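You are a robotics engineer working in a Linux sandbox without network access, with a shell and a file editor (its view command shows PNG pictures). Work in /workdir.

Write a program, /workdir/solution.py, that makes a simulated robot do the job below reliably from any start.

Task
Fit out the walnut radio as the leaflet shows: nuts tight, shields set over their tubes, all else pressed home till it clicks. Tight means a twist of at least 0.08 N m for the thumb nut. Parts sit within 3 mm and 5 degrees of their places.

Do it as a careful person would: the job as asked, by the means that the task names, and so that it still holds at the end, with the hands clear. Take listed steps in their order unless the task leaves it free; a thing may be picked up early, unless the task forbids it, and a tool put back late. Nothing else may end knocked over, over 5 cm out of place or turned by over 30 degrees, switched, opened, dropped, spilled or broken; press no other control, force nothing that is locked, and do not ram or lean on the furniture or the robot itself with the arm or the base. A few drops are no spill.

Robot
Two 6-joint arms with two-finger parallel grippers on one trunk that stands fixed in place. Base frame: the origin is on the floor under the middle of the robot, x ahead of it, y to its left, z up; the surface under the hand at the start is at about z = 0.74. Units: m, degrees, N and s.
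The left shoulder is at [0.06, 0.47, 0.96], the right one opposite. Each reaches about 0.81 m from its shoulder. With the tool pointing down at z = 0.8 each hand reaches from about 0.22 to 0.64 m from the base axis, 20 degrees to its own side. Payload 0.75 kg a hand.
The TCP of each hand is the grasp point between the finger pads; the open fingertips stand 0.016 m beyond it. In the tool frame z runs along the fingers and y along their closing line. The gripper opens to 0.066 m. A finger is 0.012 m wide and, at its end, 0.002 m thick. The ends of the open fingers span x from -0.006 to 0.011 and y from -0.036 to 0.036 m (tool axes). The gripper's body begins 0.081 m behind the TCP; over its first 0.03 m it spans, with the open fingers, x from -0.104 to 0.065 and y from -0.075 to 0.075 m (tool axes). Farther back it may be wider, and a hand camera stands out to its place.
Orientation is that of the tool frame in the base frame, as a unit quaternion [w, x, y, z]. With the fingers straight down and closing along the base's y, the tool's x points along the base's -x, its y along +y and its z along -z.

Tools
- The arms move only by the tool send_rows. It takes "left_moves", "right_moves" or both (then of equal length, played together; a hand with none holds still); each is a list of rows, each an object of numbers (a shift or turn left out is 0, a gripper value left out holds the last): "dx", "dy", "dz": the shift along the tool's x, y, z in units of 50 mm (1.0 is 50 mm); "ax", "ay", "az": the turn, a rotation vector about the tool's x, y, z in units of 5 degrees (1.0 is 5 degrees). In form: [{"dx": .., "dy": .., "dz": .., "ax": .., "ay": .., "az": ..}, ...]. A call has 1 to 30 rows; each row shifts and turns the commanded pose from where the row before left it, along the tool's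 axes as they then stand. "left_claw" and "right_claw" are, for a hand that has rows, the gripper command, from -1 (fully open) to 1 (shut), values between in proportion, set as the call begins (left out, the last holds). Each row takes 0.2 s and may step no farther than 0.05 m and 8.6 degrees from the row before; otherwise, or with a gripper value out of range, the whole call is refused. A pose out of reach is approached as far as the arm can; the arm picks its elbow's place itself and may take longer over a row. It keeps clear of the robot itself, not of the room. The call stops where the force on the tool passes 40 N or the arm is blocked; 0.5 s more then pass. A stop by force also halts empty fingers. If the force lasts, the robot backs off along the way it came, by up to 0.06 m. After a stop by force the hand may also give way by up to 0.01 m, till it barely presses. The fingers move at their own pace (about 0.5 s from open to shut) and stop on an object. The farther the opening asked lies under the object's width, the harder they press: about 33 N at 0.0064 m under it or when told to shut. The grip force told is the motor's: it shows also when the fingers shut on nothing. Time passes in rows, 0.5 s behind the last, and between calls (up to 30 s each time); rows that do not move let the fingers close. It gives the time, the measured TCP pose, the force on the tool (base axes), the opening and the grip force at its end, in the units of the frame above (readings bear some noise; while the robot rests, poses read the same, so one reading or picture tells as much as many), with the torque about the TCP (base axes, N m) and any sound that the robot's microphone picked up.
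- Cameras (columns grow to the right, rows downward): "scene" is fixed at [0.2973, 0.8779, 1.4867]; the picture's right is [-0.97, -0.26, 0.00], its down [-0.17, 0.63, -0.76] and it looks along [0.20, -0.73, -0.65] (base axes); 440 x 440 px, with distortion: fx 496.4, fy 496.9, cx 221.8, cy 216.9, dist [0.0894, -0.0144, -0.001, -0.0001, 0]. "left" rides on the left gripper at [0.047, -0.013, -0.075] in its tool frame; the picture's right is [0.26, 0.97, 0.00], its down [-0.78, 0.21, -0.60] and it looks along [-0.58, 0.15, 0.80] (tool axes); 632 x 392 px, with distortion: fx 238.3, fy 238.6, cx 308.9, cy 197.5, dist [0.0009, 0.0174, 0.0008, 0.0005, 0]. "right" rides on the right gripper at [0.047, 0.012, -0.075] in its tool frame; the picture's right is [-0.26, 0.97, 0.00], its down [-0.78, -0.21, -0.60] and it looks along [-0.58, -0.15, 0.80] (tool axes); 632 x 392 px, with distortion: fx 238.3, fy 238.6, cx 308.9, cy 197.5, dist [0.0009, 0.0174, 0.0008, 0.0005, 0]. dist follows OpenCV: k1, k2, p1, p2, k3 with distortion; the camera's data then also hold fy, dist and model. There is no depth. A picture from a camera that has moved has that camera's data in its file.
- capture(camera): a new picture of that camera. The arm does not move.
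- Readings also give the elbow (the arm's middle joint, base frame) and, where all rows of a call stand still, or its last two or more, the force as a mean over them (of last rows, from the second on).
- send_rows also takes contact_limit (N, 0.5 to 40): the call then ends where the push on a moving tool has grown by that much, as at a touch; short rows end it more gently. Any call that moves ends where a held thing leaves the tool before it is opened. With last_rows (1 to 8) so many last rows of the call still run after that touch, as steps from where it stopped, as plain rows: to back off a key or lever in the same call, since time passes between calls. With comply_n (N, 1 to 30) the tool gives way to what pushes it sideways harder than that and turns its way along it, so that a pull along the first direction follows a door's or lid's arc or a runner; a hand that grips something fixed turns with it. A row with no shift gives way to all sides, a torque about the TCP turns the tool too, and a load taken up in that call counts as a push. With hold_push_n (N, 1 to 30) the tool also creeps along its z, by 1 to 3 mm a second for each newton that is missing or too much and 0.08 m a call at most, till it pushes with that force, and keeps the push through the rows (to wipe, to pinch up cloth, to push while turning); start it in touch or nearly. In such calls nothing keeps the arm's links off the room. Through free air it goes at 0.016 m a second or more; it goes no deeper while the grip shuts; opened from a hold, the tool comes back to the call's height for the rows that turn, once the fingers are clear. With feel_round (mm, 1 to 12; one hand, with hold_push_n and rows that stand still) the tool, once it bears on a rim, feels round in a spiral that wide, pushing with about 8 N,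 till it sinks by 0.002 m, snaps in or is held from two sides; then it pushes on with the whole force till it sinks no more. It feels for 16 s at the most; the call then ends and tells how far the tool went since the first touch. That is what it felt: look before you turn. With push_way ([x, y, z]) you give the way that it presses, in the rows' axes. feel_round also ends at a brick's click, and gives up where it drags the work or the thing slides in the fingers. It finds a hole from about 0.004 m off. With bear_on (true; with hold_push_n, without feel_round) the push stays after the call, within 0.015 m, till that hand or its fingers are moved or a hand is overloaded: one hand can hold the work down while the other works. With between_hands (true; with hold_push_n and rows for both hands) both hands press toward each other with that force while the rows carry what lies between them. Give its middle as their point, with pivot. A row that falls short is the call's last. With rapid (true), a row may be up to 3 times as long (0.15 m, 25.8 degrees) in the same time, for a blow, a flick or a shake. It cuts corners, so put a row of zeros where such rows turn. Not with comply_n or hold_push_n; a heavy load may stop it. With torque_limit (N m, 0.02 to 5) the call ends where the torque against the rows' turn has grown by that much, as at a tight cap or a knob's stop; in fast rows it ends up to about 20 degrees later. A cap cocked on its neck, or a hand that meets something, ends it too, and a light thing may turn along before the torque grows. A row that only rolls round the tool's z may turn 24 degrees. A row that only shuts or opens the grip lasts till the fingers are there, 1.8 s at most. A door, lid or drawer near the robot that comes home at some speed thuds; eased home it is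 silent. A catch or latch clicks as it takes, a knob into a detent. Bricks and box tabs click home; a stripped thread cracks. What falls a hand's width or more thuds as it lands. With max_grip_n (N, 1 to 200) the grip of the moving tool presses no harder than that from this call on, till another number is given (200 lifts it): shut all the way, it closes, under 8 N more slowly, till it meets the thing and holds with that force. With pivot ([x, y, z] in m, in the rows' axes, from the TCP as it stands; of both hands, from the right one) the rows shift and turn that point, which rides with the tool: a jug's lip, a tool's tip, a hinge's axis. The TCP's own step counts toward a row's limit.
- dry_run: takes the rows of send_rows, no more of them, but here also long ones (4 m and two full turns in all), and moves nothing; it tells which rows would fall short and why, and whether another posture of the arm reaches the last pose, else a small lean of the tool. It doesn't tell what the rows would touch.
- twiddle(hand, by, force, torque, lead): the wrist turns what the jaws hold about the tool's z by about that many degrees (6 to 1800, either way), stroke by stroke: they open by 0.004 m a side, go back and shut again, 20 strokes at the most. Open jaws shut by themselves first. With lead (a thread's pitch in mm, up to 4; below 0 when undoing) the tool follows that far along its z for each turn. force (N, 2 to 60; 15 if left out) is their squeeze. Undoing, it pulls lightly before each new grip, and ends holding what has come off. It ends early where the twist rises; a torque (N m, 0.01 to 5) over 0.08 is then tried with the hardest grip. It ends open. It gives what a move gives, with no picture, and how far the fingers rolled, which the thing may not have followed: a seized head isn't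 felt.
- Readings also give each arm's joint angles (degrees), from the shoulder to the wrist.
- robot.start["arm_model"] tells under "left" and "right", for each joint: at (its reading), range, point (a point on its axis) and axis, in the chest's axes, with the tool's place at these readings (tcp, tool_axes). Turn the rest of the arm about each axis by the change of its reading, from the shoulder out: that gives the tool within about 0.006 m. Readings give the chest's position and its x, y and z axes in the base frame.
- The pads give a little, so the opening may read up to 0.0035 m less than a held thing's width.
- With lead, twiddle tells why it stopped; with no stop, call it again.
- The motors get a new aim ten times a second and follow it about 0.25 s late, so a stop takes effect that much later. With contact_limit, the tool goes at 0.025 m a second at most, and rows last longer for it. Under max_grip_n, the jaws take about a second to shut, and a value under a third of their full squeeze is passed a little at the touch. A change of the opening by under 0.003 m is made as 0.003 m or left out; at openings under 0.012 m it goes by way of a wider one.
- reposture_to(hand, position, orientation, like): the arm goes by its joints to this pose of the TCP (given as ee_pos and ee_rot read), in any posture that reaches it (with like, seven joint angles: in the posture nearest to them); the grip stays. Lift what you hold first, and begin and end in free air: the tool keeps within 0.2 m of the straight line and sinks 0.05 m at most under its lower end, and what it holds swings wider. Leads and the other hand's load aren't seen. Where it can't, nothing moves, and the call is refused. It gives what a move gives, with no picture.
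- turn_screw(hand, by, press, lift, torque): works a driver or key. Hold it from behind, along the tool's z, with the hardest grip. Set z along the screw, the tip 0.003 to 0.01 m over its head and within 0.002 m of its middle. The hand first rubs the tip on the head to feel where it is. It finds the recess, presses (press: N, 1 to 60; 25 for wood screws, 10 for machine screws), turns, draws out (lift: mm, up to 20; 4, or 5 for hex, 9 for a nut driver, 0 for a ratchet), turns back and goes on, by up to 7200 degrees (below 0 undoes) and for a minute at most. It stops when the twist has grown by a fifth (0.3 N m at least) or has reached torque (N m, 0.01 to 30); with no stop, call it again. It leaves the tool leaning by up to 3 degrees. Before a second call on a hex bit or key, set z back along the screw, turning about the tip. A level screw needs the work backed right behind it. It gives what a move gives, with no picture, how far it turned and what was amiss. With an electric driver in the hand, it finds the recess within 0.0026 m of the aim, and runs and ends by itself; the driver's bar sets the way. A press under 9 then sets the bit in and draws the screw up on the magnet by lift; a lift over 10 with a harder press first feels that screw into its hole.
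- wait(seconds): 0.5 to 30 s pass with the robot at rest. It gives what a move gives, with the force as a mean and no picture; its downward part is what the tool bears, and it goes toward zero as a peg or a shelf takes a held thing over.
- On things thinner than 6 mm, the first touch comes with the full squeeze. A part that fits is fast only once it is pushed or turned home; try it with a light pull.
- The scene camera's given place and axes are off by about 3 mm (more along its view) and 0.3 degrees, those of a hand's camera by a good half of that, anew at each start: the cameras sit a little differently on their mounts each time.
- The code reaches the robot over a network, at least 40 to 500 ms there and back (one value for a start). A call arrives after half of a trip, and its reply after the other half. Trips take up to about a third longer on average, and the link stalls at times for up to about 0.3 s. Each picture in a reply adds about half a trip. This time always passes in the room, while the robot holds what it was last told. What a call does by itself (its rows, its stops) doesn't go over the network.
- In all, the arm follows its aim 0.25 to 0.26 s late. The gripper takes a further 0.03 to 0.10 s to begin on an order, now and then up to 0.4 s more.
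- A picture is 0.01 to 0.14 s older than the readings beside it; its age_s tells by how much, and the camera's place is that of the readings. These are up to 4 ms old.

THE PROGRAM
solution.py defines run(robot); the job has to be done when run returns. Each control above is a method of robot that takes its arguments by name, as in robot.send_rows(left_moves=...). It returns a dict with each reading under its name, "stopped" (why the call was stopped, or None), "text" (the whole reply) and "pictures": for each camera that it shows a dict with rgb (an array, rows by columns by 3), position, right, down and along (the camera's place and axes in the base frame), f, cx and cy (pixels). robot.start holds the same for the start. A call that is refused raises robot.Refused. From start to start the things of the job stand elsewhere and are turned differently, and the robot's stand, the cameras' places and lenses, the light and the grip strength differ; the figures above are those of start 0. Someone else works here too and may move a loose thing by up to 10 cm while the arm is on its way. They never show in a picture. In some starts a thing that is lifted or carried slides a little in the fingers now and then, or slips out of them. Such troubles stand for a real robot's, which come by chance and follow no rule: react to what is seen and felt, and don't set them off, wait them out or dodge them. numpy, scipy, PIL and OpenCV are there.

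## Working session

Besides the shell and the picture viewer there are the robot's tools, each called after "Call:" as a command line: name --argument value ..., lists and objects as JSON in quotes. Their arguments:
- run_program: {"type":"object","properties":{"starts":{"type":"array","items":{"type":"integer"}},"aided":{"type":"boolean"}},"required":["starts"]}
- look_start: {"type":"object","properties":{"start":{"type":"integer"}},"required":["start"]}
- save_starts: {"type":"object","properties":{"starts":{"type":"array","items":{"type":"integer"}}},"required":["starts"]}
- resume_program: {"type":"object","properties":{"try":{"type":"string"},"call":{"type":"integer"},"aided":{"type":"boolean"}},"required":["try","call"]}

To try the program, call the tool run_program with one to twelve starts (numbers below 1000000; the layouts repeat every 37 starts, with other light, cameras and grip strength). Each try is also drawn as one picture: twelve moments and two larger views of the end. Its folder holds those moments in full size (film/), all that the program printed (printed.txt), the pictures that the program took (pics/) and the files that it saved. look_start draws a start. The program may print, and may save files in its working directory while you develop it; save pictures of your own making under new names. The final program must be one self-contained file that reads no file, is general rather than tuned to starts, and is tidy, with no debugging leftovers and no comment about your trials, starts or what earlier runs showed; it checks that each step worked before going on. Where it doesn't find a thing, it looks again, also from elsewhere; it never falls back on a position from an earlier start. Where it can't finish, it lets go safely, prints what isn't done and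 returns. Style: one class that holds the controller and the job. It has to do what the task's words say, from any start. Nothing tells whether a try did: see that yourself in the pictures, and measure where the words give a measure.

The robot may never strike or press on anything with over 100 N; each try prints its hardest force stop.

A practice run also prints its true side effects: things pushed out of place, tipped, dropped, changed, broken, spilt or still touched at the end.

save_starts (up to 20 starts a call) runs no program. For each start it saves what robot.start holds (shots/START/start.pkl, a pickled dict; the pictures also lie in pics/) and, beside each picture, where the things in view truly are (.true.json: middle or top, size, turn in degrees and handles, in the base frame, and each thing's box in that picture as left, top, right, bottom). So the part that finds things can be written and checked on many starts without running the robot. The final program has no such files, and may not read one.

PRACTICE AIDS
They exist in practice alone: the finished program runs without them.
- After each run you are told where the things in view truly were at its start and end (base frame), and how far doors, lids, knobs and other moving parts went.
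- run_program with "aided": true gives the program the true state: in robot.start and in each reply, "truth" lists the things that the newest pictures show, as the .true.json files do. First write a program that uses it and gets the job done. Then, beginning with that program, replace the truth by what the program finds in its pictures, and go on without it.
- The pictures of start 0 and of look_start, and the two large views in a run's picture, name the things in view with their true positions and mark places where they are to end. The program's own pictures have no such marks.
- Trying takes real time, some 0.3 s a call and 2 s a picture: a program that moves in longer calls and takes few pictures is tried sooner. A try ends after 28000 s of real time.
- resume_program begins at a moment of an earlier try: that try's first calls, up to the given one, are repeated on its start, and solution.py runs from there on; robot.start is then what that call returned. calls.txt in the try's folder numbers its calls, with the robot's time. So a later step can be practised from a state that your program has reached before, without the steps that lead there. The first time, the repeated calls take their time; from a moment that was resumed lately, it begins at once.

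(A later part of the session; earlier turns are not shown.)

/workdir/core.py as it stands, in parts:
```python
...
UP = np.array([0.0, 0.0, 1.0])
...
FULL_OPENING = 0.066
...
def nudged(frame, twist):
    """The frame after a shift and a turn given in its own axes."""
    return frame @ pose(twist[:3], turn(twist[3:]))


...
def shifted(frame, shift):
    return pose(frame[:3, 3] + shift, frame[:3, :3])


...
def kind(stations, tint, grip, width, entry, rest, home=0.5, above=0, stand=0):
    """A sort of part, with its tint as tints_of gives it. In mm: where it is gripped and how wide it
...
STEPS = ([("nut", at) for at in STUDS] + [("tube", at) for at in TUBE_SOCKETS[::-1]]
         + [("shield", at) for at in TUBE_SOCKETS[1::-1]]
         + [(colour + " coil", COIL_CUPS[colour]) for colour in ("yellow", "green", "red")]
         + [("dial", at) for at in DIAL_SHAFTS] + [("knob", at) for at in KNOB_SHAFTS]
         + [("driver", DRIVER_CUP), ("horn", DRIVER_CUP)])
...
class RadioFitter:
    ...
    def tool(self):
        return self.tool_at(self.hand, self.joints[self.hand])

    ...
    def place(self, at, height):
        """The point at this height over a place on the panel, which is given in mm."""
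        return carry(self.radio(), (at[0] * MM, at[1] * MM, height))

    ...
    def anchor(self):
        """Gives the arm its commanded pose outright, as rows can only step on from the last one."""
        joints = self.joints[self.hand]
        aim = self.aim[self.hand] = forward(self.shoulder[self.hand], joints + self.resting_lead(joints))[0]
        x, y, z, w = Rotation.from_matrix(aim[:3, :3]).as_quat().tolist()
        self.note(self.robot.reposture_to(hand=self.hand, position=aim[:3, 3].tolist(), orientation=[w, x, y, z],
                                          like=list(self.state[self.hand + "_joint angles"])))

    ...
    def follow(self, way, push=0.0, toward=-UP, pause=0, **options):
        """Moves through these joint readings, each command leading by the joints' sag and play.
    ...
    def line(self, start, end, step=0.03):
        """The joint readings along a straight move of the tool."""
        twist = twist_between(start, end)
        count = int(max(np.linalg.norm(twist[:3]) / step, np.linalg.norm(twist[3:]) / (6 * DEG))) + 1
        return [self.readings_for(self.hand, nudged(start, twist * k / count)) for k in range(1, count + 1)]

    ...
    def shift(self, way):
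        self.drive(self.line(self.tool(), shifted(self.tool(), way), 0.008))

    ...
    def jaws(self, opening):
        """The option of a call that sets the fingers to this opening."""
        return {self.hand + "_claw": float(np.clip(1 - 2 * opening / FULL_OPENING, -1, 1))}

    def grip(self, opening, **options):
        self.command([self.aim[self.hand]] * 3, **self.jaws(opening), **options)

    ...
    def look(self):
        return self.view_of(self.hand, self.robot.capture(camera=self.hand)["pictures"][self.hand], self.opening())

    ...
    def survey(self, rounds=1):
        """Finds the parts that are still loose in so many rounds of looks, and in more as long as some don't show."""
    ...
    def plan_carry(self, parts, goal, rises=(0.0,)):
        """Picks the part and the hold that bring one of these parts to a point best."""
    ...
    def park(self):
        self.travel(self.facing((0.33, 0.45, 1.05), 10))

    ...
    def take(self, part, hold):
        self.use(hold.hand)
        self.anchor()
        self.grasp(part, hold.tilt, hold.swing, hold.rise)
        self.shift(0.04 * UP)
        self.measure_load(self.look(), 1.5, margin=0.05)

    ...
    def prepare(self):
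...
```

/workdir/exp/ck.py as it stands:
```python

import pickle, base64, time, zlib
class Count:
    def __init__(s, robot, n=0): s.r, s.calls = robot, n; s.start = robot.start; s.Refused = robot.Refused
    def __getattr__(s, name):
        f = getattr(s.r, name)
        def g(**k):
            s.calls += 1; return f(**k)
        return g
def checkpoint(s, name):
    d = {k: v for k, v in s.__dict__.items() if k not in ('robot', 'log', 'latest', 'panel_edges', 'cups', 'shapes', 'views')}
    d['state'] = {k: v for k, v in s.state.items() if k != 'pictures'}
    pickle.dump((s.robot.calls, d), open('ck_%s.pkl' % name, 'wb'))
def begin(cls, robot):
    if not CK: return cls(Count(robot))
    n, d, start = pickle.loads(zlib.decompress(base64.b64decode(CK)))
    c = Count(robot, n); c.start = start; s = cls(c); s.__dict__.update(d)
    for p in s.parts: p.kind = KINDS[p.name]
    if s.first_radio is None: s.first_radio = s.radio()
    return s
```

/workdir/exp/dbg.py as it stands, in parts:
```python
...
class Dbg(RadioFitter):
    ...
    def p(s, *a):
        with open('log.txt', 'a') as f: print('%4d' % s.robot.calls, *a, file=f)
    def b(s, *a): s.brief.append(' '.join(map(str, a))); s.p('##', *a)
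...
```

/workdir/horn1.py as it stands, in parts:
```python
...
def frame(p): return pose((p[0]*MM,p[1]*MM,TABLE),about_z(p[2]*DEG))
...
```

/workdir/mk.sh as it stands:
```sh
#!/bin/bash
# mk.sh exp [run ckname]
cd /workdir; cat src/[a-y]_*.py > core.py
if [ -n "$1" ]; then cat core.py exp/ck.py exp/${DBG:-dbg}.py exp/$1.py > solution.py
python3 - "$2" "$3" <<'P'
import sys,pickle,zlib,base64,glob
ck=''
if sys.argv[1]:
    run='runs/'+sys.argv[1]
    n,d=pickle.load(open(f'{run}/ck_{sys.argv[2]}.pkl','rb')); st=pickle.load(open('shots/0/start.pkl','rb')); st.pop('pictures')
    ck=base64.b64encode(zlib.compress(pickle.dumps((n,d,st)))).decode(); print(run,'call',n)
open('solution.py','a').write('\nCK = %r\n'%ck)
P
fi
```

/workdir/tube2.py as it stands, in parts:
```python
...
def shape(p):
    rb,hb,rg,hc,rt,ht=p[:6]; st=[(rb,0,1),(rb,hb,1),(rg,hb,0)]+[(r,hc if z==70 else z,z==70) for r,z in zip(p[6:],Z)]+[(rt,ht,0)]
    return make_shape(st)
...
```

View /workdir/v/a.png

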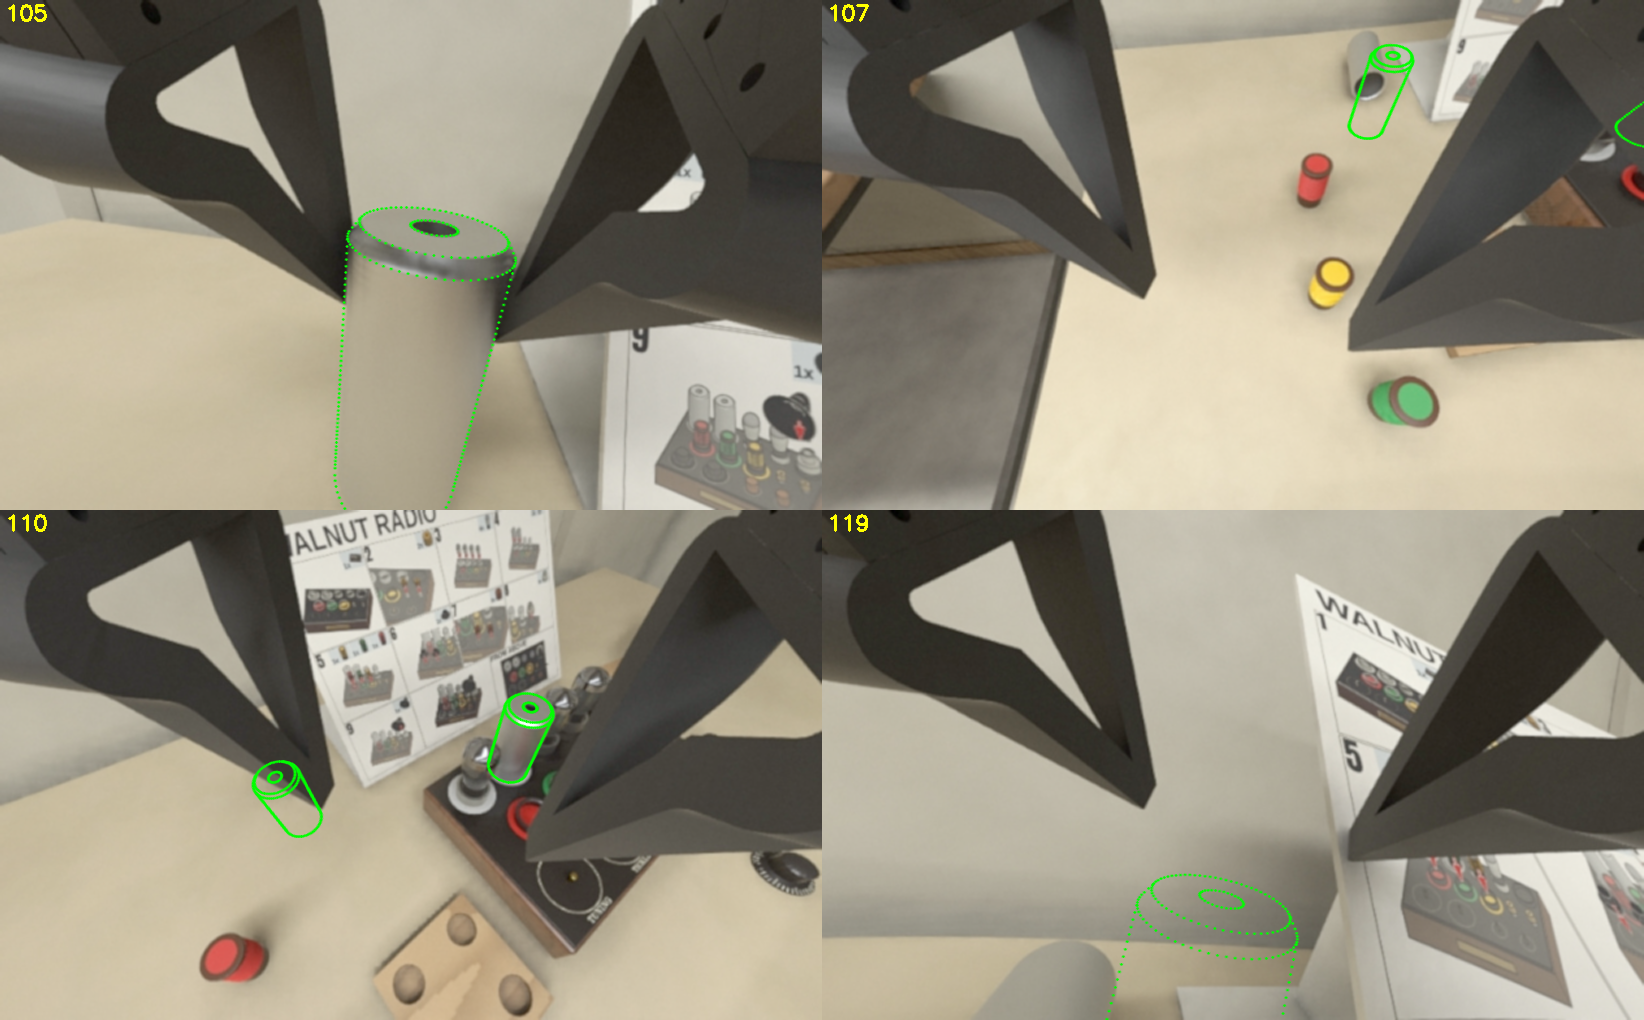

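```bash
cd /workdir && grep -n "TRUE\|snap\|pop\|STEP 1[56]" runs/040_start55/log.txt | tail -12 | cut -c1-200; echo; grep -n -B8 -A14 "pop" runs/040_start43/log.txt | cut -c1-200 | head -50; echo; grep "drawn" runs/040_start*/log.txt | cut -c1-120
```

```text
529: 615 TRUE dial [-1.3  0.5  1. ] -30.0
559: 646 >> heard: snap
566: 652 TRUE dial [-2.2  0.1  1. ] -43.0
589: 675 >> heard: snap
596: 681 TRUE knob [-3.   0.8  1. ] 5.0
622: 707 >> heard: snap
629: 713 TRUE knob [-2.8  0.4  1. ] -34.0
630: 713 STEP 15 driver (68, -125) t=1747
653: 737 >> heard: snap
660: 743 TRUE driver [-3.8 -0.4  0. ] -25.0
661: 743 STEP 16 horn (68, -125) t=1798
684: 770 >> heard: snap

627- 694    dq [  0   7 -16 -82  27  45] [ 11   7  12  -4  10 -11]
628- 695    dq [  2   5   3 -69   5  34] [ 10   5  11   4   9 -16]
629- 696    dq [  1  -3   4 -55  -3   2] [  9   6  10  11  10 -16]
630- 697    dq [  3   0 -12 -50  12  24] [  8   6  14  19   7 -20]
631- 697  settled in 4 [-1.  -0.4 -1.2] [-1.  -0.8 -2.1] [-0.4 -0.8 -1.1] [-0.5  0.1 -0.2]
632- 698  pushed 0.1 [ 0.7  0.2 45.2 -0.7 -0.3] F[3 2 3] T0.15 w20.0 g33
633- 699  pushed 0.1 [-1.5 -0.8 39.  -0.1  0.1] F[-4 -2  2] T-0.16 w19.6 g33
634- 699 LOWER horn [0. 0.] True
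635: 700 >> heard: pop
636: 700 ## >> 700 pop
637- 700  pushed 0.3 [-0.6  0.4 29.3  0.4  0.1] F[-6 -2  2] T-0.07 w19.6 g32
638- 701  v191 horn HELD w0.62 sc0.37 sh0.48 d[ 0.1 -0.1  0. ] lean[0.2 0.4] yaw 19.5 | w0.67 sc0.42 sh0.50 d[0.5 0.3 0.2] lean[-0.5 -0.6] yaw 18.0
639- 702  pushed 2 [-0.3  0.8 29.   0.5  0.3] F[-3 -1  4] T-0.09 w19.6 g33
640- 703 >> heard: snap
641- 706  panel v192 True 0.77 n146 tool shift [-0.5  0.1 -0.1]
642- 706  v192 horn  w1.03 sc0.62 sh0.68 d[ 1.2 -1.1 -0.8] lean[-0.1  0.3] yaw 21.4
643- 706 STROKE 158.63931696022152 [ 45. -55.  50.]
644- 708  v193 horn  w1.02 sc0.59 sh0.72 d[-0.  -0.1 -0.5] lean[-0.   0.2] yaw 21.4
645- 710  v194 horn  w1.03 sc0.61 sh0.77 d[ 0.   0.3 -0.1] lean[0.  0.3] yaw 21.4
646- 712    dq [-24 -27   0  46  13 -45] [ 19   4  53  -7 -16  11]
647- 713    dq [  7   9  24  12 -20   8] [ 16   0  44  -8 -11  10]
648- 714    dq [ -6  21 -87  70  43 -74] [ 19 -11  64 -16 -22  17]
649- 714  settled in 3 [ 0.8 -1.7  1.8] [-1.1  0.7 -2.7] [-0.   1.   1.2]
650- 716  pushed 4 [ 0.1  0.9 28.9 -0.2 -0.3] F[-7 -3  4] T-0.13 w20.0 g33

runs/040_start7/log.txt: 690 ## drawn [-10.    3.4] -3.8
runs/040_start7/log.txt: 706 ## drawn [-17.9   9.6] -7.2
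runs/040_start7/log.txt: 726 ## drawn [-26.1  14.6] -10.5
runs/040_start7/log.txt: 742 ## drawn [-36.2  21.5] -14.9
runs/040_start76/log.txt: 618 ## drawn [-7.9  2.5] -3.1
runs/040_start76/log.txt: 637 ## drawn [-19.6   7. ] -7.4
runs/040_start76/log.txt: 652 ## drawn [-26.5   9.9] -9.8
```

```bash
cd /workdir && grep -l "left the tool" runs/*/log.txt | while read f; do echo "== $f"; grep -B3 -m2 ">> .*left the tool" $f | cut -c1-170; done 2>/dev/null | head -80
```

```text
== runs/027_start12/log.txt
 169  pads [ 2.6 -4.8 16.6] F[-7 -9  5] T0.12 w13.2 g19
 171  pads [  4.5 -11.5  12.4] F[-5 -8  3] T0.08 w0.0 g1
 173  pads [  6.7 -15.9  11.5] F[ -6 -10   3] T0.07 w0.0 g0
 175 >> stopped in row 7 (right hand): the held thing left the tool; the commanded pose is now the measured one
 175 ## >> 175 stopped in row 7 (right hand): the held thing left the tool;
== runs/033_start2/log.txt
 613 STEP 14 knob (-64, -110) t=1591
 615  panel v168 True 0.75 n102 tool shift [-0.   0.2 -0. ]
 617  settled in 1 [ 0.  -0.8 -0.8]
 619 >> stopped in row 12 (right hand): the held thing left the tool; the commanded pose is now the measured one
 619 ## >> 619 stopped in row 12 (right hand): the held thing left the tool
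== runs/035_start17/log.txt
 157    dq [  8  -6 -24  -6  14  -7] [ -8  17   3  14  17 -13]
 158    dq [ -4  -4   0  14 -14 -34] [-6 19  3 12 20 -8]
 158  settled in 4 [4.2 0.6 2.6] [3.3 0.6 1.6] [1.4 0.8 1.3] [0.6 0.2 0.3]
 160 >> stopped in row 5 (right hand): the held thing left the tool; the commanded pose is now the measured one
 160 ## >> 160 stopped in row 5 (right hand): the held thing left the tool;
== runs/036_start16/log.txt
 162  v41 nut  w1.15 sc0.67 sh0.89 d[-0.   0.3  0.4] lean[ 0.1 -0. ]
 164    dq [ -5 -16  14 -20 -25  35] [ -6  13  -4   9   8 -12]
 164  settled in 1 [0.6 0.  1. ]
 166 >> stopped in row 8 (right hand): the held thing left the tool; the commanded pose is now the measured one
 166 ## >> 166 stopped in row 8 (right hand): the held thing left the tool;
== runs/037_start52/log.txt
 728    dq [17  5  8  9  3 -9] [  0  23 -10 -14   3  12]
 729    dq [ -5   2  -2 -32   5  45] [ 2 22 -9 -9  1  5]
 729  settled in 5 [ 0.6 -1.3  0.6] [-0.8  1.6  0.3] [ 1.2 -1.5 -0.2] [-1.6  1.3 -1.2] [ 0.6 -1.  -0. ]
 731 >> stopped in row 9 (right hand): the held thing left the tool; the commanded pose is now the measured one
 731 ## >> 731 stopped in row 9 (right hand): the held thing left the tool;
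== runs/039_start7/log.txt
 802    dq [ -2  10 -14  44  -6 -45] [  4  15  -6 -16  11  12]
 802  settled in 1 [-0.1  0.1 -1.1]
 805  v207 horn HELD w1.17 sc0.75 sh0.73 d[ 2.3 -1.2  0.2] lean[-1.3 -2. ] yaw -89.0 | w1.16 sc0.73 sh0.74 d[ 3.5 -1.6 -0.1] lean[-2.2 -1.7] yaw -87.5
 806 >> heard: thud | stopped in row 21 (right hand): the held thing left the tool; the commanded pose is now the measured one
 806 ## >> 806 stopped in row 21 (right hand): the held thing left the tool
== runs/040_start50/log.txt
 425    dq [ -7   0   6  27   7 -42] [  3  32 -11  -8  -9   9]
 425  settled in 1 [-0.5 -0.1 -0.5]
 428  v105 shield HELD w1.00 sc0.55 sh0.82 d[ 1.3 -0.6 -0.4] lean[ 0.8 -0.1] | w1.00 sc0.55 sh0.82 d[ 1.3 -0.6 -0.4] lean[ 0.8 -0.1]
 429 >> heard: thud | stopped in row 7 (left hand): the held thing left the tool; the commanded pose is now the measured one
 429 ## >> 429 stopped in row 7 (left hand): the held thing left the tool; 
```

```bash
cd /workdir && cp -r src old/src8 && cat > exp/f2.py <<'E'
def run(robot):
    s = begin(Dbg, robot); s.prepare(); rng = np.random.default_rng(int(abs(s.belief[30]) * 1e6))
    for name in ['tube', 'shield', 'red coil', 'knob', 'nut', 'driver', 'dial', 'green coil', 'shield', 'tube', 'horn']:
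        try:
            at = next(a for n, a in STEPS if n == name)
            parts = [p for p in s.parts if p.name == name and not hasattr(p, 'gone')]
            plan = s.plan_carry(parts, s.place(at, 0.12))
            if plan.cost > 100: s.b('skip', name); continue
            s.take(plan.part, plan.hold); plan.part.gone = True
            up = rng.uniform(0.0, 0.06); s.shift(up * UP)
            T = s.tool(); way = np.r_[rng.normal(0, .015, 2), 0.04]
            s.load = None
            s.follow(s.line(T, nudged(shifted(T, way), (0, 0, 0, 0, rng.normal(0, .1), 0)), 0.02), **s.jaws(plan.part.kind.width + 0.012))
            s.shift(0.03 * UP); s.look()
            s.p('DROPPED', name, up, plan.part.frame[:3, 3], [(x['centre'], x.get('tilt')) for x in s.latest if x['name'].endswith(name)])
        except Exception as e: s.b('ERR', name, str(e)[:40]); s.anchor(); s.load = None; s.grip(FULL_OPENING)
    checkpoint(s, '01')
    s.survey(2); checkpoint(s, '02'); s.park()
    print(';'.join(s.brief)[-600:])
E
./mk.sh f2
```

```text
(no output)
```

Call:
run_program --starts '[0,3,5,9]' --aided true

```text
start 0: the program ran to its end; ended at 662 s after 274 calls; force stops 0; side effects: none; picture: runs/041_start0/film.png
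truly, at the start (base frame, m): walnut radio middle [0.551, 0.059, 0.78], turned -96.0 degrees; tube shield middle [0.687, 0.277, 0.79], turned -84.0 degrees; tube shield middle [0.665, 0.356, 0.79], turned -66.0 degrees; thumb nut middle [0.583, -0.321, 0.747], turned -116.0 degrees; thumb nut middle [0.526, -0.378, 0.747], turned -107.0 degrees; radio tube middle [0.432, 0.362, 0.791], turned -92.0 degrees; radio tube middle [0.502, 0.359, 0.791], turned -92.0 degrees; radio tube middle [0.429, 0.292, 0.791], turned -92.0 degrees; radio tube middle [0.499, 0.29, 0.791], turned -92.0 degrees; red coil middle [0.645, 0.433, 0.771], turned -85.0 degrees; green coil middle [0.424, 0.468, 0.771], turned -64.0 degrees; yellow coil middle [0.525, 0.438, 0.771], turned -63.0 degrees; tuning dial middle [0.343, -0.054, 0.752], turned -70.0 degrees; tuning dial middle [0.47, -0.2, 0.752], turned -94.0 degrees; small knob middle [0.535, -0.175, 0.752], turned -89.0 degrees; small knob middle [0.513, -0.263, 0.752], turned -75.0 degrees
truly, at the end (base frame, m): walnut radio middle [0.551, 0.059, 0.78], turned -96.0 degrees; tube shield middle [0.601, 0.252, 0.763], turned 74.0 degrees; tube shield middle [0.591, 0.408, 0.764], turned 85.0 degrees; thumb nut middle [0.58, -0.322, 0.747], turned -119.0 degrees; thumb nut middle [0.526, -0.378, 0.747], turned -107.0 degrees; radio tube middle [0.432, 0.362, 0.791], turned -92.0 degrees; radio tube middle [0.502, 0.359, 0.791], turned -94.0 degrees; radio tube middle [0.21, 0.157, 0.757], turned -124.0 degrees; radio tube middle [0.499, 0.29, 0.791], turned -92.0 degrees; red coil middle [0.604, 0.452, 0.757], turned -104.0 degrees; green coil middle [0.382, 0.45, 0.757], turned -68.0 degrees; yellow coil middle [0.525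, 0.438, 0.771], turned -63.0 degrees; tuning dial middle [0.47, -0.2, 0.752], turned -94.0 degrees; small knob middle [0.513, -0.263, 0.752], turned -75.0 degrees; horn driver middle [0.584, -0.217, 0.763], turned -97.0 degrees; horn middle [0.885, -0.301, 0.771], turned -168.0 degrees
survey v12-23 17 46s;slid v26 tube 0,-3,-2;ERR knob it isn't where it was seen;>> 156 thud;>> 170 thud;survey v65-98 12 279s

start 3: the program ran to its end; ended at 776 s after 289 calls; force stops 0; side effects: none; picture: runs/041_start3/film.png
truly, at the start (base frame, m): walnut radio middle [0.565, 0.041, 0.78], turned -90.0 degrees; tube shield middle [0.557, 0.289, 0.79], turned -114.0 degrees; tube shield middle [0.632, 0.397, 0.79], turned -53.0 degrees; thumb nut middle [0.514, -0.289, 0.747], turned -106.0 degrees; thumb nut middle [0.415, -0.377, 0.747], turned -63.0 degrees; radio tube middle [0.381, 0.321, 0.791], turned -87.0 degrees; radio tube middle [0.451, 0.324, 0.791], turned -87.0 degrees; radio tube middle [0.384, 0.251, 0.791], turned -87.0 degrees; radio tube middle [0.454, 0.254, 0.791], turned -87.0 degrees; red coil middle [0.731, 0.392, 0.771], turned -59.0 degrees; green coil middle [0.413, 0.401, 0.771], turned -68.0 degrees; yellow coil middle [0.53, 0.413, 0.771], turned -82.0 degrees; tuning dial middle [0.391, -0.161, 0.752], turned -52.0 degrees; tuning dial middle [0.368, -0.26, 0.752], turned -67.0 degrees; small knob middle [0.467, -0.204, 0.752], turned -68.0 degrees; small knob middle [0.538, -0.168, 0.752], turned -83.0 degrees
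truly, at the end (base frame, m): walnut radio middle [0.565, 0.041, 0.78], turned -90.0 degrees; tube shield middle [0.581, 0.386, 0.764], turned 24.0 degrees; tube shield middle [0.623, 0.504, 0.764], turned -130.0 degrees; thumb nut middle [0.513, -0.289, 0.747], turned -104.0 degrees; thumb nut middle [0.415, -0.377, 0.747], turned -63.0 degrees; radio tube middle [0.381, 0.321, 0.791], turned -87.0 degrees; radio tube middle [0.488, 0.329, 0.767], turned -85.0 degrees; radio tube middle [0.384, 0.25, 0.791], turned -84.0 degrees; radio tube middle [0.454, 0.254, 0.791], turned -87.0 degrees; red coil middle [0.687, 0.41, 0.757], turned -109.0 degrees; green coil middle [0.425, 0.45, 0.757], turned -16.0 degrees; yellow coil middle [0.526, 0.458, 0.757], turned -89.0 degrees; tuning dial middle [0.388, -0.157, 0.752], turned -48.0 degrees; tuning dial middle [0.368, -0.26, 0.752], turned -67.0 degrees; small knob middle [0.467, -0.204, 0.752], turned -68.0 degrees; small knob middle [0.537, -0.17, 0.752], turned -83.0 degrees
survey v11-22 17 53s;>> 125 thud;survey v67-100 10 302s

start 5: the program ran to its end; ended at 651 s after 296 calls; force stops 0; side effects: none; picture: runs/041_start5/film.png
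truly, at the start (base frame, m): walnut radio middle [0.519, 0.043, 0.78], turned -94.0 degrees; tube shield middle [0.676, 0.265, 0.79], turned -87.0 degrees; tube shield middle [0.644, 0.393, 0.79], turned -69.0 degrees; thumb nut middle [0.547, -0.265, 0.747], turned -82.0 degrees; thumb nut middle [0.558, -0.334, 0.747], turned -62.0 degrees; radio tube middle [0.429, 0.365, 0.791], turned -88.0 degrees; radio tube middle [0.499, 0.368, 0.791], turned -88.0 degrees; radio tube middle [0.432, 0.295, 0.791], turned -88.0 degrees; radio tube middle [0.502, 0.298, 0.791], turned -88.0 degrees; red coil middle [0.733, 0.439, 0.771], turned -57.0 degrees; green coil middle [0.359, 0.399, 0.771], turned -116.0 degrees; yellow coil middle [0.495, 0.451, 0.771], turned -128.0 degrees; tuning dial middle [0.329, -0.086, 0.752], turned -108.0 degrees; tuning dial middle [0.436, -0.2, 0.752], turned -129.0 degrees; small knob middle [0.515, -0.166, 0.752], turned -88.0 degrees; small knob middle [0.503, -0.274, 0.752], turned -88.0 degrees
truly, at the end (base frame, m): walnut radio middle [0.519, 0.043, 0.78], turned -94.0 degrees; tube shield middle [0.674, 0.264, 0.79], turned -88.0 degrees; tube shield middle [0.642, 0.393, 0.79], turned -68.0 degrees; thumb nut middle [0.546, -0.265, 0.747], turned -83.0 degrees; thumb nut middle [0.558, -0.334, 0.747], turned -62.0 degrees; radio tube middle [0.43, 0.365, 0.791], turned -91.0 degrees; radio tube middle [0.499, 0.368, 0.791], turned -88.0 degrees; radio tube middle [0.433, 0.295, 0.791], turned -87.0 degrees; radio tube middle [0.502, 0.298, 0.791], turned -88.0 degrees; red coil middle [0.69, 0.464, 0.757], turned -120.0 degrees; green coil middle [0.356, 0.398, 0.771], turned -116.0 degrees; yellow coil middle [0.495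, 0.451, 0.771], turned -128.0 degrees; tuning dial middle [0.327, -0.082, 0.752], turned -108.0 degrees; tuning dial middle [0.436, -0.2, 0.752], turned -129.0 degrees; small knob middle [0.514, -0.166, 0.752], turned -87.0 degrees; small knob middle [0.503, -0.274, 0.752], turned -88.0 degrees
survey v13-24 17 52s;survey v69-102 15 277s

start 9: the program ran to its end; ended at 661 s after 298 calls; force stops 0; side effects: none; picture: runs/041_start9/film.png
truly, at the start (base frame, m): walnut radio middle [0.5, 0.057, 0.78], turned -98.0 degrees; tube shield middle [0.562, 0.276, 0.79], turned -96.0 degrees; tube shield middle [0.622, 0.397, 0.79], turned -99.0 degrees; thumb nut middle [0.559, -0.282, 0.747], turned -59.0 degrees; radio tube middle [0.422, 0.376, 0.791], turned -99.0 degrees; radio tube middle [0.492, 0.365, 0.791], turned -99.0 degrees; radio tube middle [0.412, 0.306, 0.791], turned -99.0 degrees; radio tube middle [0.481, 0.296, 0.791], turned -99.0 degrees; red coil middle [0.634, 0.464, 0.771], turned -105.0 degrees; green coil middle [0.372, 0.467, 0.771], turned -120.0 degrees; yellow coil middle [0.484, 0.475, 0.771], turned -103.0 degrees; tuning dial middle [0.369, -0.18, 0.752], turned -97.0 degrees; tuning dial middle [0.492, -0.284, 0.752], turned -82.0 degrees; small knob middle [0.491, -0.158, 0.752], turned -87.0 degrees; small knob middle [0.515, -0.209, 0.752], turned -74.0 degrees; horn driver middle [0.613, -0.174, 0.763], turned -78.0 degrees
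truly, at the end (base frame, m): walnut radio middle [0.5, 0.057, 0.78], turned -98.0 degrees; tube shield middle [0.558, 0.278, 0.79], turned -95.0 degrees; tube shield middle [0.62, 0.396, 0.79], turned -99.0 degrees; thumb nut middle [0.423, -0.352, 0.747], turned -61.0 degrees; radio tube middle [0.411, 0.457, 0.757], turned -55.0 degrees; radio tube middle [0.525, 0.358, 0.768], turned -93.0 degrees; radio tube middle [0.413, 0.307, 0.791], turned -97.0 degrees; radio tube middle [0.481, 0.296, 0.791], turned -99.0 degrees; red coil middle [0.598, 0.492, 0.757], turned -127.0 degrees; green coil middle [0.37, 0.469, 0.771], turned -120.0 degrees; yellow coil middle [0.484, 0.475, 0.771], turned -103.0 degrees; tuning dial middle [0.369, -0.18, 0.752], turned -97.0 degrees; tuning dial middle [0.489, -0.285, 0.752], turned -82.0 degrees; small knob middle [0.49, -0.159, 0.752], turned -87.0 degrees; small knob middle [0.515, -0.209, 0.752], turned -74.0 degrees; horn middle [0.825, -0.186, 0.771], turned -161.0 degrees
survey v13-24 17 53s;survey v69-103 15 321s
```

```bash
cd /workdir && grep -h DROPPED runs/041_start*/log.txt | cut -c1-200 | sed 's/  */ /g' | awk '{$1="";print}' | cut -c1-150 | head -50; ls runs/041_start0/film; python3 -c "
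import cv2,glob,numpy as np
ims=[]
for n in (0,3,5,9):
    fs=sorted(glob.glob(f'runs/041_start{n}/film/*')); im=cv2.imread(fs[-1]); print(fs[-1],im.shape); ims.append(cv2.resize(im,None,fx=800/im.shape[1],fy=800/im.shape[1]))
cv2.imwrite('v/a.png',np.vstack([np.hstack(ims[:2]),np.hstack(ims[2:])]))"
```

```text
 DROPPED tube 0.04622404853632374 [0.4 0.3 0.7] [([0.432, 0.362, 0.791], 0), ([0.502, 0.36, 0.791], 0), ([0.21, 0.157, 0.757], 86), ([0.499, 0.29, 0.7
 DROPPED shield 0.05302643924565062 [0.7 0.3 0.7] [([0.617, 0.303, 0.764], 90), ([0.665, 0.356, 0.79], 0)]
 DROPPED red coil 0.021927365443562986 [0.6 0.4 0.7] [([0.602, 0.444, 0.757], 88)]
 DROPPED nut 0.018135553678994273 [ 0.6 -0.3 0.7] [([0.58, -0.322, 0.747], 0), ([0.526, -0.378, 0.747], 0)]
 DROPPED driver 0.02668169027085366 [ 0.6 -0.2 0.7] [([0.584, -0.217, 0.763], 0)]
 DROPPED dial 0.0029886480547476222 [ 0.3 -0.1 0.7] [([0.341, -0.053, 0.752], 0), ([0.47, -0.2, 0.752], 0)]
 DROPPED green coil 0.04672528305260305 [0.4 0.5 0.7] [([0.382, 0.45, 0.757], 88)]
 DROPPED shield 0.05939770567979042 [0.7 0.4 0.7] [([0.601, 0.252, 0.763], 90), ([0.591, 0.408, 0.764], 90)]
 DROPPED tube 0.008213335954137164 [0.5 0.4 0.7] [([0.432, 0.362, 0.791], 0), ([0.502, 0.359, 0.791], 0), ([0.21, 0.157, 0.757], 86), ([0.499, 0.29, 0
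 DROPPED horn 0.03435184176758653 [ 0.7 -0.3 0.8] [([0.701, -0.325, 0.917], 16)]
 DROPPED tube 0.02020155432495792 [0.4 0.3 0.7] [([0.381, 0.321, 0.791], 0), ([0.451, 0.324, 0.791], 0), ([0.384, 0.25, 0.791], 0), ([0.454, 0.254, 0.
 DROPPED shield 0.030013399755192093 [0.6 0.4 0.7] [([0.557, 0.289, 0.79], 0), ([0.623, 0.504, 0.764], 90)]
 DROPPED red coil 0.05425195707516538 [0.7 0.4 0.7] [([0.687, 0.41, 0.757], 88)]
 DROPPED knob 0.016997675681930405 [ 0.5 -0.2 0.7] [([0.467, -0.204, 0.752], 0), ([0.537, -0.17, 0.752], 0)]
 DROPPED nut 0.05452691890600388 [ 0.5 -0.3 0.7] [([0.513, -0.289, 0.747], 0), ([0.415, -0.377, 0.747], 0)]
 DROPPED driver 0.023219822232579384 [ 0.6 -0.2 0.7] []
 DROPPED dial 0.016424062092718916 [ 0.4 -0.2 0.7] [([0.388, -0.157, 0.752], 0), ([0.368, -0.26, 0.752], 0)]
 DROPPED green coil 0.04841974608934051 [0.4 0.4 0.7] [([0.425, 0.45, 0.757], 88)]
 DROPPED shield 0.035284997925207756 [0.6 0.3 0.7] [([0.581, 0.386, 0.764], 90), ([0.623, 0.504, 0.764], 90)]
 DROPPED tube 0.044623935167095154 [0.4 0.3 0.7] [([0.381, 0.321, 0.791], 0), ([0.488, 0.329, 0.767], 110), ([0.384, 0.25, 0.791], 0), ([0.454, 0.254,
 DROPPED horn 0.01032200123825426 [ 0.7 -0.3 0.8] []
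 DROPPED tube 0.03808728150946956 [0.4 0.3 0.7] [([0.429, 0.365, 0.791], 0), ([0.499, 0.368, 0.791], 0), ([0.433, 0.295, 0.791], 0), ([0.502, 0.298, 0
 DROPPED shield 0.03463577246805257 [0.7 0.3 0.7] [([0.674, 0.264, 0.79], 0), ([0.644, 0.393, 0.79], 0)]
 DROPPED red coil 0.005349707396543099 [0.7 0.4 0.7] [([0.69, 0.464, 0.757], 88)]
 DROPPED knob 0.0023096274176081133 [ 0.5 -0.2 0.7] [([0.514, -0.166, 0.752], 0), ([0.503, -0.274, 0.752], 0)]
 DROPPED nut 0.030455342263956624 [ 0.5 -0.3 0.7] [([0.546, -0.265, 0.747], 0), ([0.558, -0.334, 0.747], 0)]
 DROPPED driver 0.010257966947441933 [ 0.6 -0.2 0.7] []
 DROPPED dial 0.026903265295505737 [ 0.3 -0.1 0.7] [([0.327, -0.082, 0.752], 0), ([0.436, -0.2, 0.752], 0)]
 DROPPED green coil 0.04575353917838879 [0.4 0.4 0.7] [([0.356, 0.398, 0.771], 0)]
 DROPPED shield 0.004222264420089305 [0.6 0.4 0.7] [([0.674, 0.264, 0.79], 0), ([0.642, 0.393, 0.79], 0)]
 DROPPED tube 0.020539335721943806 [0.4 0.4 0.7] [([0.43, 0.365, 0.791], 0), ([0.499, 0.368, 0.791], 0), ([0.433, 0.295, 0.791], 0), ([0.502, 0.298, 0
 DROPPED horn 0.027241415694372915 [ 0.7 -0.3 0.7] []
 DROPPED tube 0.004061916461282588 [0.4 0.3 0.7] [([0.422, 0.376, 0.791], 0), ([0.492, 0.365, 0.791], 0), ([0.413, 0.307, 0.791], 0), ([0.481, 0.296, 
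 DROPPED shield 0.007953360787616012 [0.6 0.4 0.7] [([0.562, 0.276, 0.79], 0), ([0.62, 0.396, 0.79], 0)]
 DROPPED red coil 0.004835381640277168 [0.6 0.5 0.7] [([0.598, 0.492, 0.757], 88)]
 DROPPED knob 0.029409034503343465 [ 0.5 -0.2 0.7] [([0.49, -0.159, 0.752], 0), ([0.515, -0.209, 0.752], 0)]
 DROPPED nut 0.03949479818517692 [ 0.6 -0.3 0.7] [([0.555, -0.284, 0.747], 0), ([0.423, -0.352, 0.747], 0)]
 DROPPED driver 0.043068764167206404 [ 0.6 -0.2 0.7] [([0.581, -0.197, 0.763], 0)]
 DROPPED dial 0.027832289154614324 [ 0.5 -0.3 0.7] [([0.369, -0.18, 0.752], 0)]
 DROPPED green coil 0.035591690742104255 [0.4 0.5 0.7] [([0.37, 0.468, 0.771], 0)]
 DROPPED shield 0.04970677040764493 [0.6 0.3 0.7] [([0.558, 0.278, 0.79], 0), ([0.62, 0.396, 0.79], 0)]
 DROPPED tube 0.03836316463784733 [0.4 0.4 0.7] [([0.411, 0.457, 0.757], 86), ([0.525, 0.358, 0.768], 113), ([0.413, 0.307, 0.791], 0), ([0.481, 0.296
 DROPPED horn 0.05674804155694939 [ 0.7 -0.2 0.8] [([0.825, -0.186, 0.771], 92)]
00_0s.png
01_32s.png
02_64s.png
03_86s.png
04_117s.png
05_176s.png
06_221s.png
07_279s.png
08_346s.png
09_431s.png
10_541s.png
11_662s.png
runs/041_start0/film/11_662s.png (400, 640, 3)
runs/041_start3/film/11_776s.png (400, 640, 3)
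runs/041_start5/film/11_651s.png (400, 640, 3)
runs/041_start9/film/11_661s.png (400, 640, 3)
```

View /workdir/v/a.png

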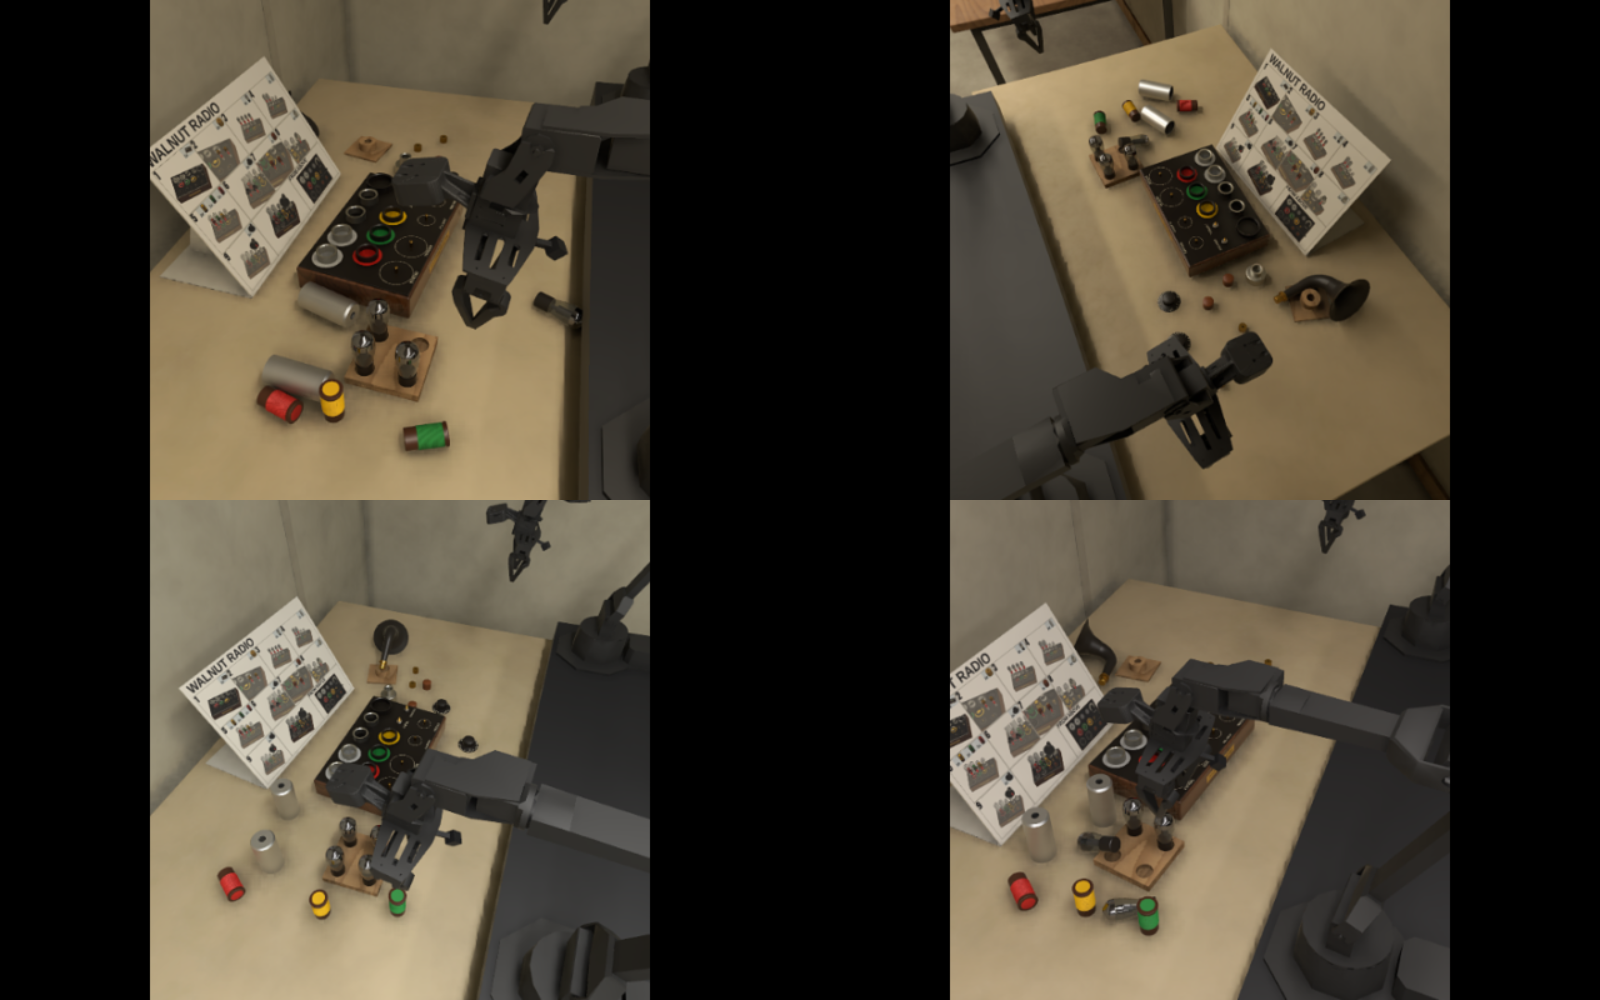

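```bash
cd /workdir && for n in shield tube "red coil" "green coil" "yellow coil"; do echo "== $n"; for f in runs/04[01]_start*/log.txt runs/039_start*/log.txt; do grep -m1 "search $n" $f | sed 's/([^)]*)//g; s/.*search [a-z ]*//' | awk '{printf "%s %s %s %s %s | ", $1,$2,$3,$4,$5}'; done; echo; done; grep "search \(tube\|shield\|.* coil\)" runs/041_start[03]/log.txt | tail -22 | cut -c1-200 | grep -v " 6[0-9]  search" | tail -10
```

```text
== shield
0.44 0.34 0.17 0.16 0.14 | 0.43 0.39 0.17 0.14 0.14 | 0.41 0.39 0.18 0.15 0.15 | 0.41 0.35 0.16 0.15 0.15 | 0.37 0.37 0.15 0.15 0.14 | 0.47 0.36 0.16 0.13 0.12 | 0.42 0.34 0.17 0.15 0.15 | 0.40 0.40 0.16 0.14 0.13 | 0.40 0.35 0.16 0.15 0.14 | 0.44 0.35 0.14 0.13 0.13 | 0.42 0.34 0.18 0.17 0.14 | 0.37 0.36 0.15 0.15 0.14 | 0.43 0.42 0.17 0.13 0.13 | 0.40 0.34 0.14 0.13 0.13 | 0.43 0.39 0.14 0.13 0.13 | 0.40 0.32 0.15 0.13 0.13 | 0.46 0.40 0.17 0.14 0.13 | 0.36 0.35 0.16 0.16 0.14 | 0.39 0.36 0.15 0.14 0.14 | 0.44 0.41 0.14 0.14 0.13 | 0.44 0.34 0.16 0.16 0.15 | 0.41 0.39 0.17 0.14 0.13 | 0.39 0.33 0.15 0.14 0.14 | 0.43 0.40 0.15 0.14 0.14 | 0.39 0.35 0.14 0.13 0.13 | 0.42 0.35 0.16 0.15 0.14 | 0.41 0.35 0.15 0.15 0.14 | 0.43 0.35 0.16 0.14 0.14 | 
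== tube
0.35 0.33 0.33 0.31 0.26 | 0.35 0.33 0.32 0.31 0.24 | 0.36 0.35 0.33 0.33 0.19 | 0.37 0.34 0.33 0.26 0.18 | 0.38 0.36 0.33 0.30 0.19 | 0.36 0.34 0.32 0.31 0.16 | 0.38 0.35 0.34 0.31 0.20 | 0.37 0.33 0.33 0.32 0.15 | 0.38 0.34 0.34 0.34 0.24 | 0.35 0.34 0.34 0.32 0.17 | 0.35 0.34 0.34 0.32 0.25 | 0.36 0.34 0.34 0.32 0.17 | 0.38 0.36 0.34 0.33 0.16 | 0.34 0.34 0.33 0.33 0.16 | 0.35 0.35 0.32 0.32 0.19 | 0.36 0.36 0.33 0.33 0.19 | 0.36 0.35 0.33 0.31 0.24 | 0.34 0.33 0.32 0.30 0.19 | 0.37 0.35 0.35 0.27 0.19 | 0.32 0.31 0.31 0.31 0.23 | 0.35 0.34 0.33 0.31 0.23 | 0.35 0.35 0.33 0.31 0.24 | 0.39 0.38 0.34 0.31 0.21 | 0.38 0.35 0.34 0.32 0.18 | 0.36 0.34 0.34 0.29 0.19 | 0.38 0.35 0.34 0.31 0.20 | 0.40 0.35 0.35 0.34 0.23 | 0.36 0.35 0.35 0.28 0.21 | 
== red coil
0.51     | 0.53     | 0.57     | 0.55     | 0.54     | 0.42     | 0.31     | 0.54     | 0.52     | 0.39     | 0.51     | 0.21     | 0.55     | 0.39     | 0.51     | 0.54     | 0.52     | 0.55     | 0.52     | 0.49     | 0.51     | 0.52     | 0.55     | 0.29     | 0.56     | 0.31     | 0.53     | 0.37     | 
== green coil
0.42     | 0.42     | 0.47     | 0.45     | 0.50     | 0.45     | 0.46     | 0.41     | 0.48     | 0.39     | 0.42     | 0.40     | 0.41     | 0.41     | 0.46     | 0.38     | 0.45     | 0.45     | 0.40     | 0.46     | 0.41     | 0.44     | 0.41     | 0.51     | 0.41     | 0.48     | 0.47     | 0.44     | 
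== yellow coil
0.48     | 0.46     | 0.47     | 0.45     | 0.47     | 0.48     | 0.49     | 0.48     | 0.53     | 0.50     | 0.46     | 0.44     | 0.50     | 0.50     | 0.50     | 0.47     | 0.52     | 0.42     | 0.52     | 0.44     | 0.49     | 0.46     | 0.47     | 0.49     | 0.49     | 0.49     | 0.53     | 0.49     | 
runs/041_start3/log.txt: 267  search yellow coil 
runs/041_start3/log.txt: 267  search tube 0.37(0.453,0.256) 0.36(0.384,0.250) 0.36(0.381,0.325) 0.35(0.561,-0.110) 0.28(0.516,-0.110) 0.24(0.477,-0.122)
runs/041_start3/log.txt: 267  search red coil 0.14(0.657,0.421)
runs/041_start3/log.txt: 267  search shield 0.25(0.582,-0.101) 0.24(0.519,-0.101) 0.15(0.378,0.250) 0.13(0.450,0.247) 0.13(0.606,-0.185) 0.13(0.369,-0.257)
runs/041_start3/log.txt: 267  search green coil 0.15(0.417,0.442)
runs/041_start3/log.txt: 288  search yellow coil 
runs/041_start3/log.txt: 288  search tube 0.38(0.453,0.256) 0.36(0.384,0.250) 0.36(0.381,0.322) 0.35(0.561,-0.110) 0.30(0.519,-0.110) 0.26(0.477,-0.122)
runs/041_start3/log.txt: 288  search red coil 0.15(0.657,0.421)
runs/041_start3/log.txt: 288  search shield 0.26(0.519,-0.101) 0.25(0.582,-0.101) 0.14(0.459,0.250) 0.14(0.375,0.247) 0.14(0.612,-0.188) 0.13(0.369,0.328)
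runs/041_start3/log.txt: 288  search green coil 0.14(0.420,0.451)
```

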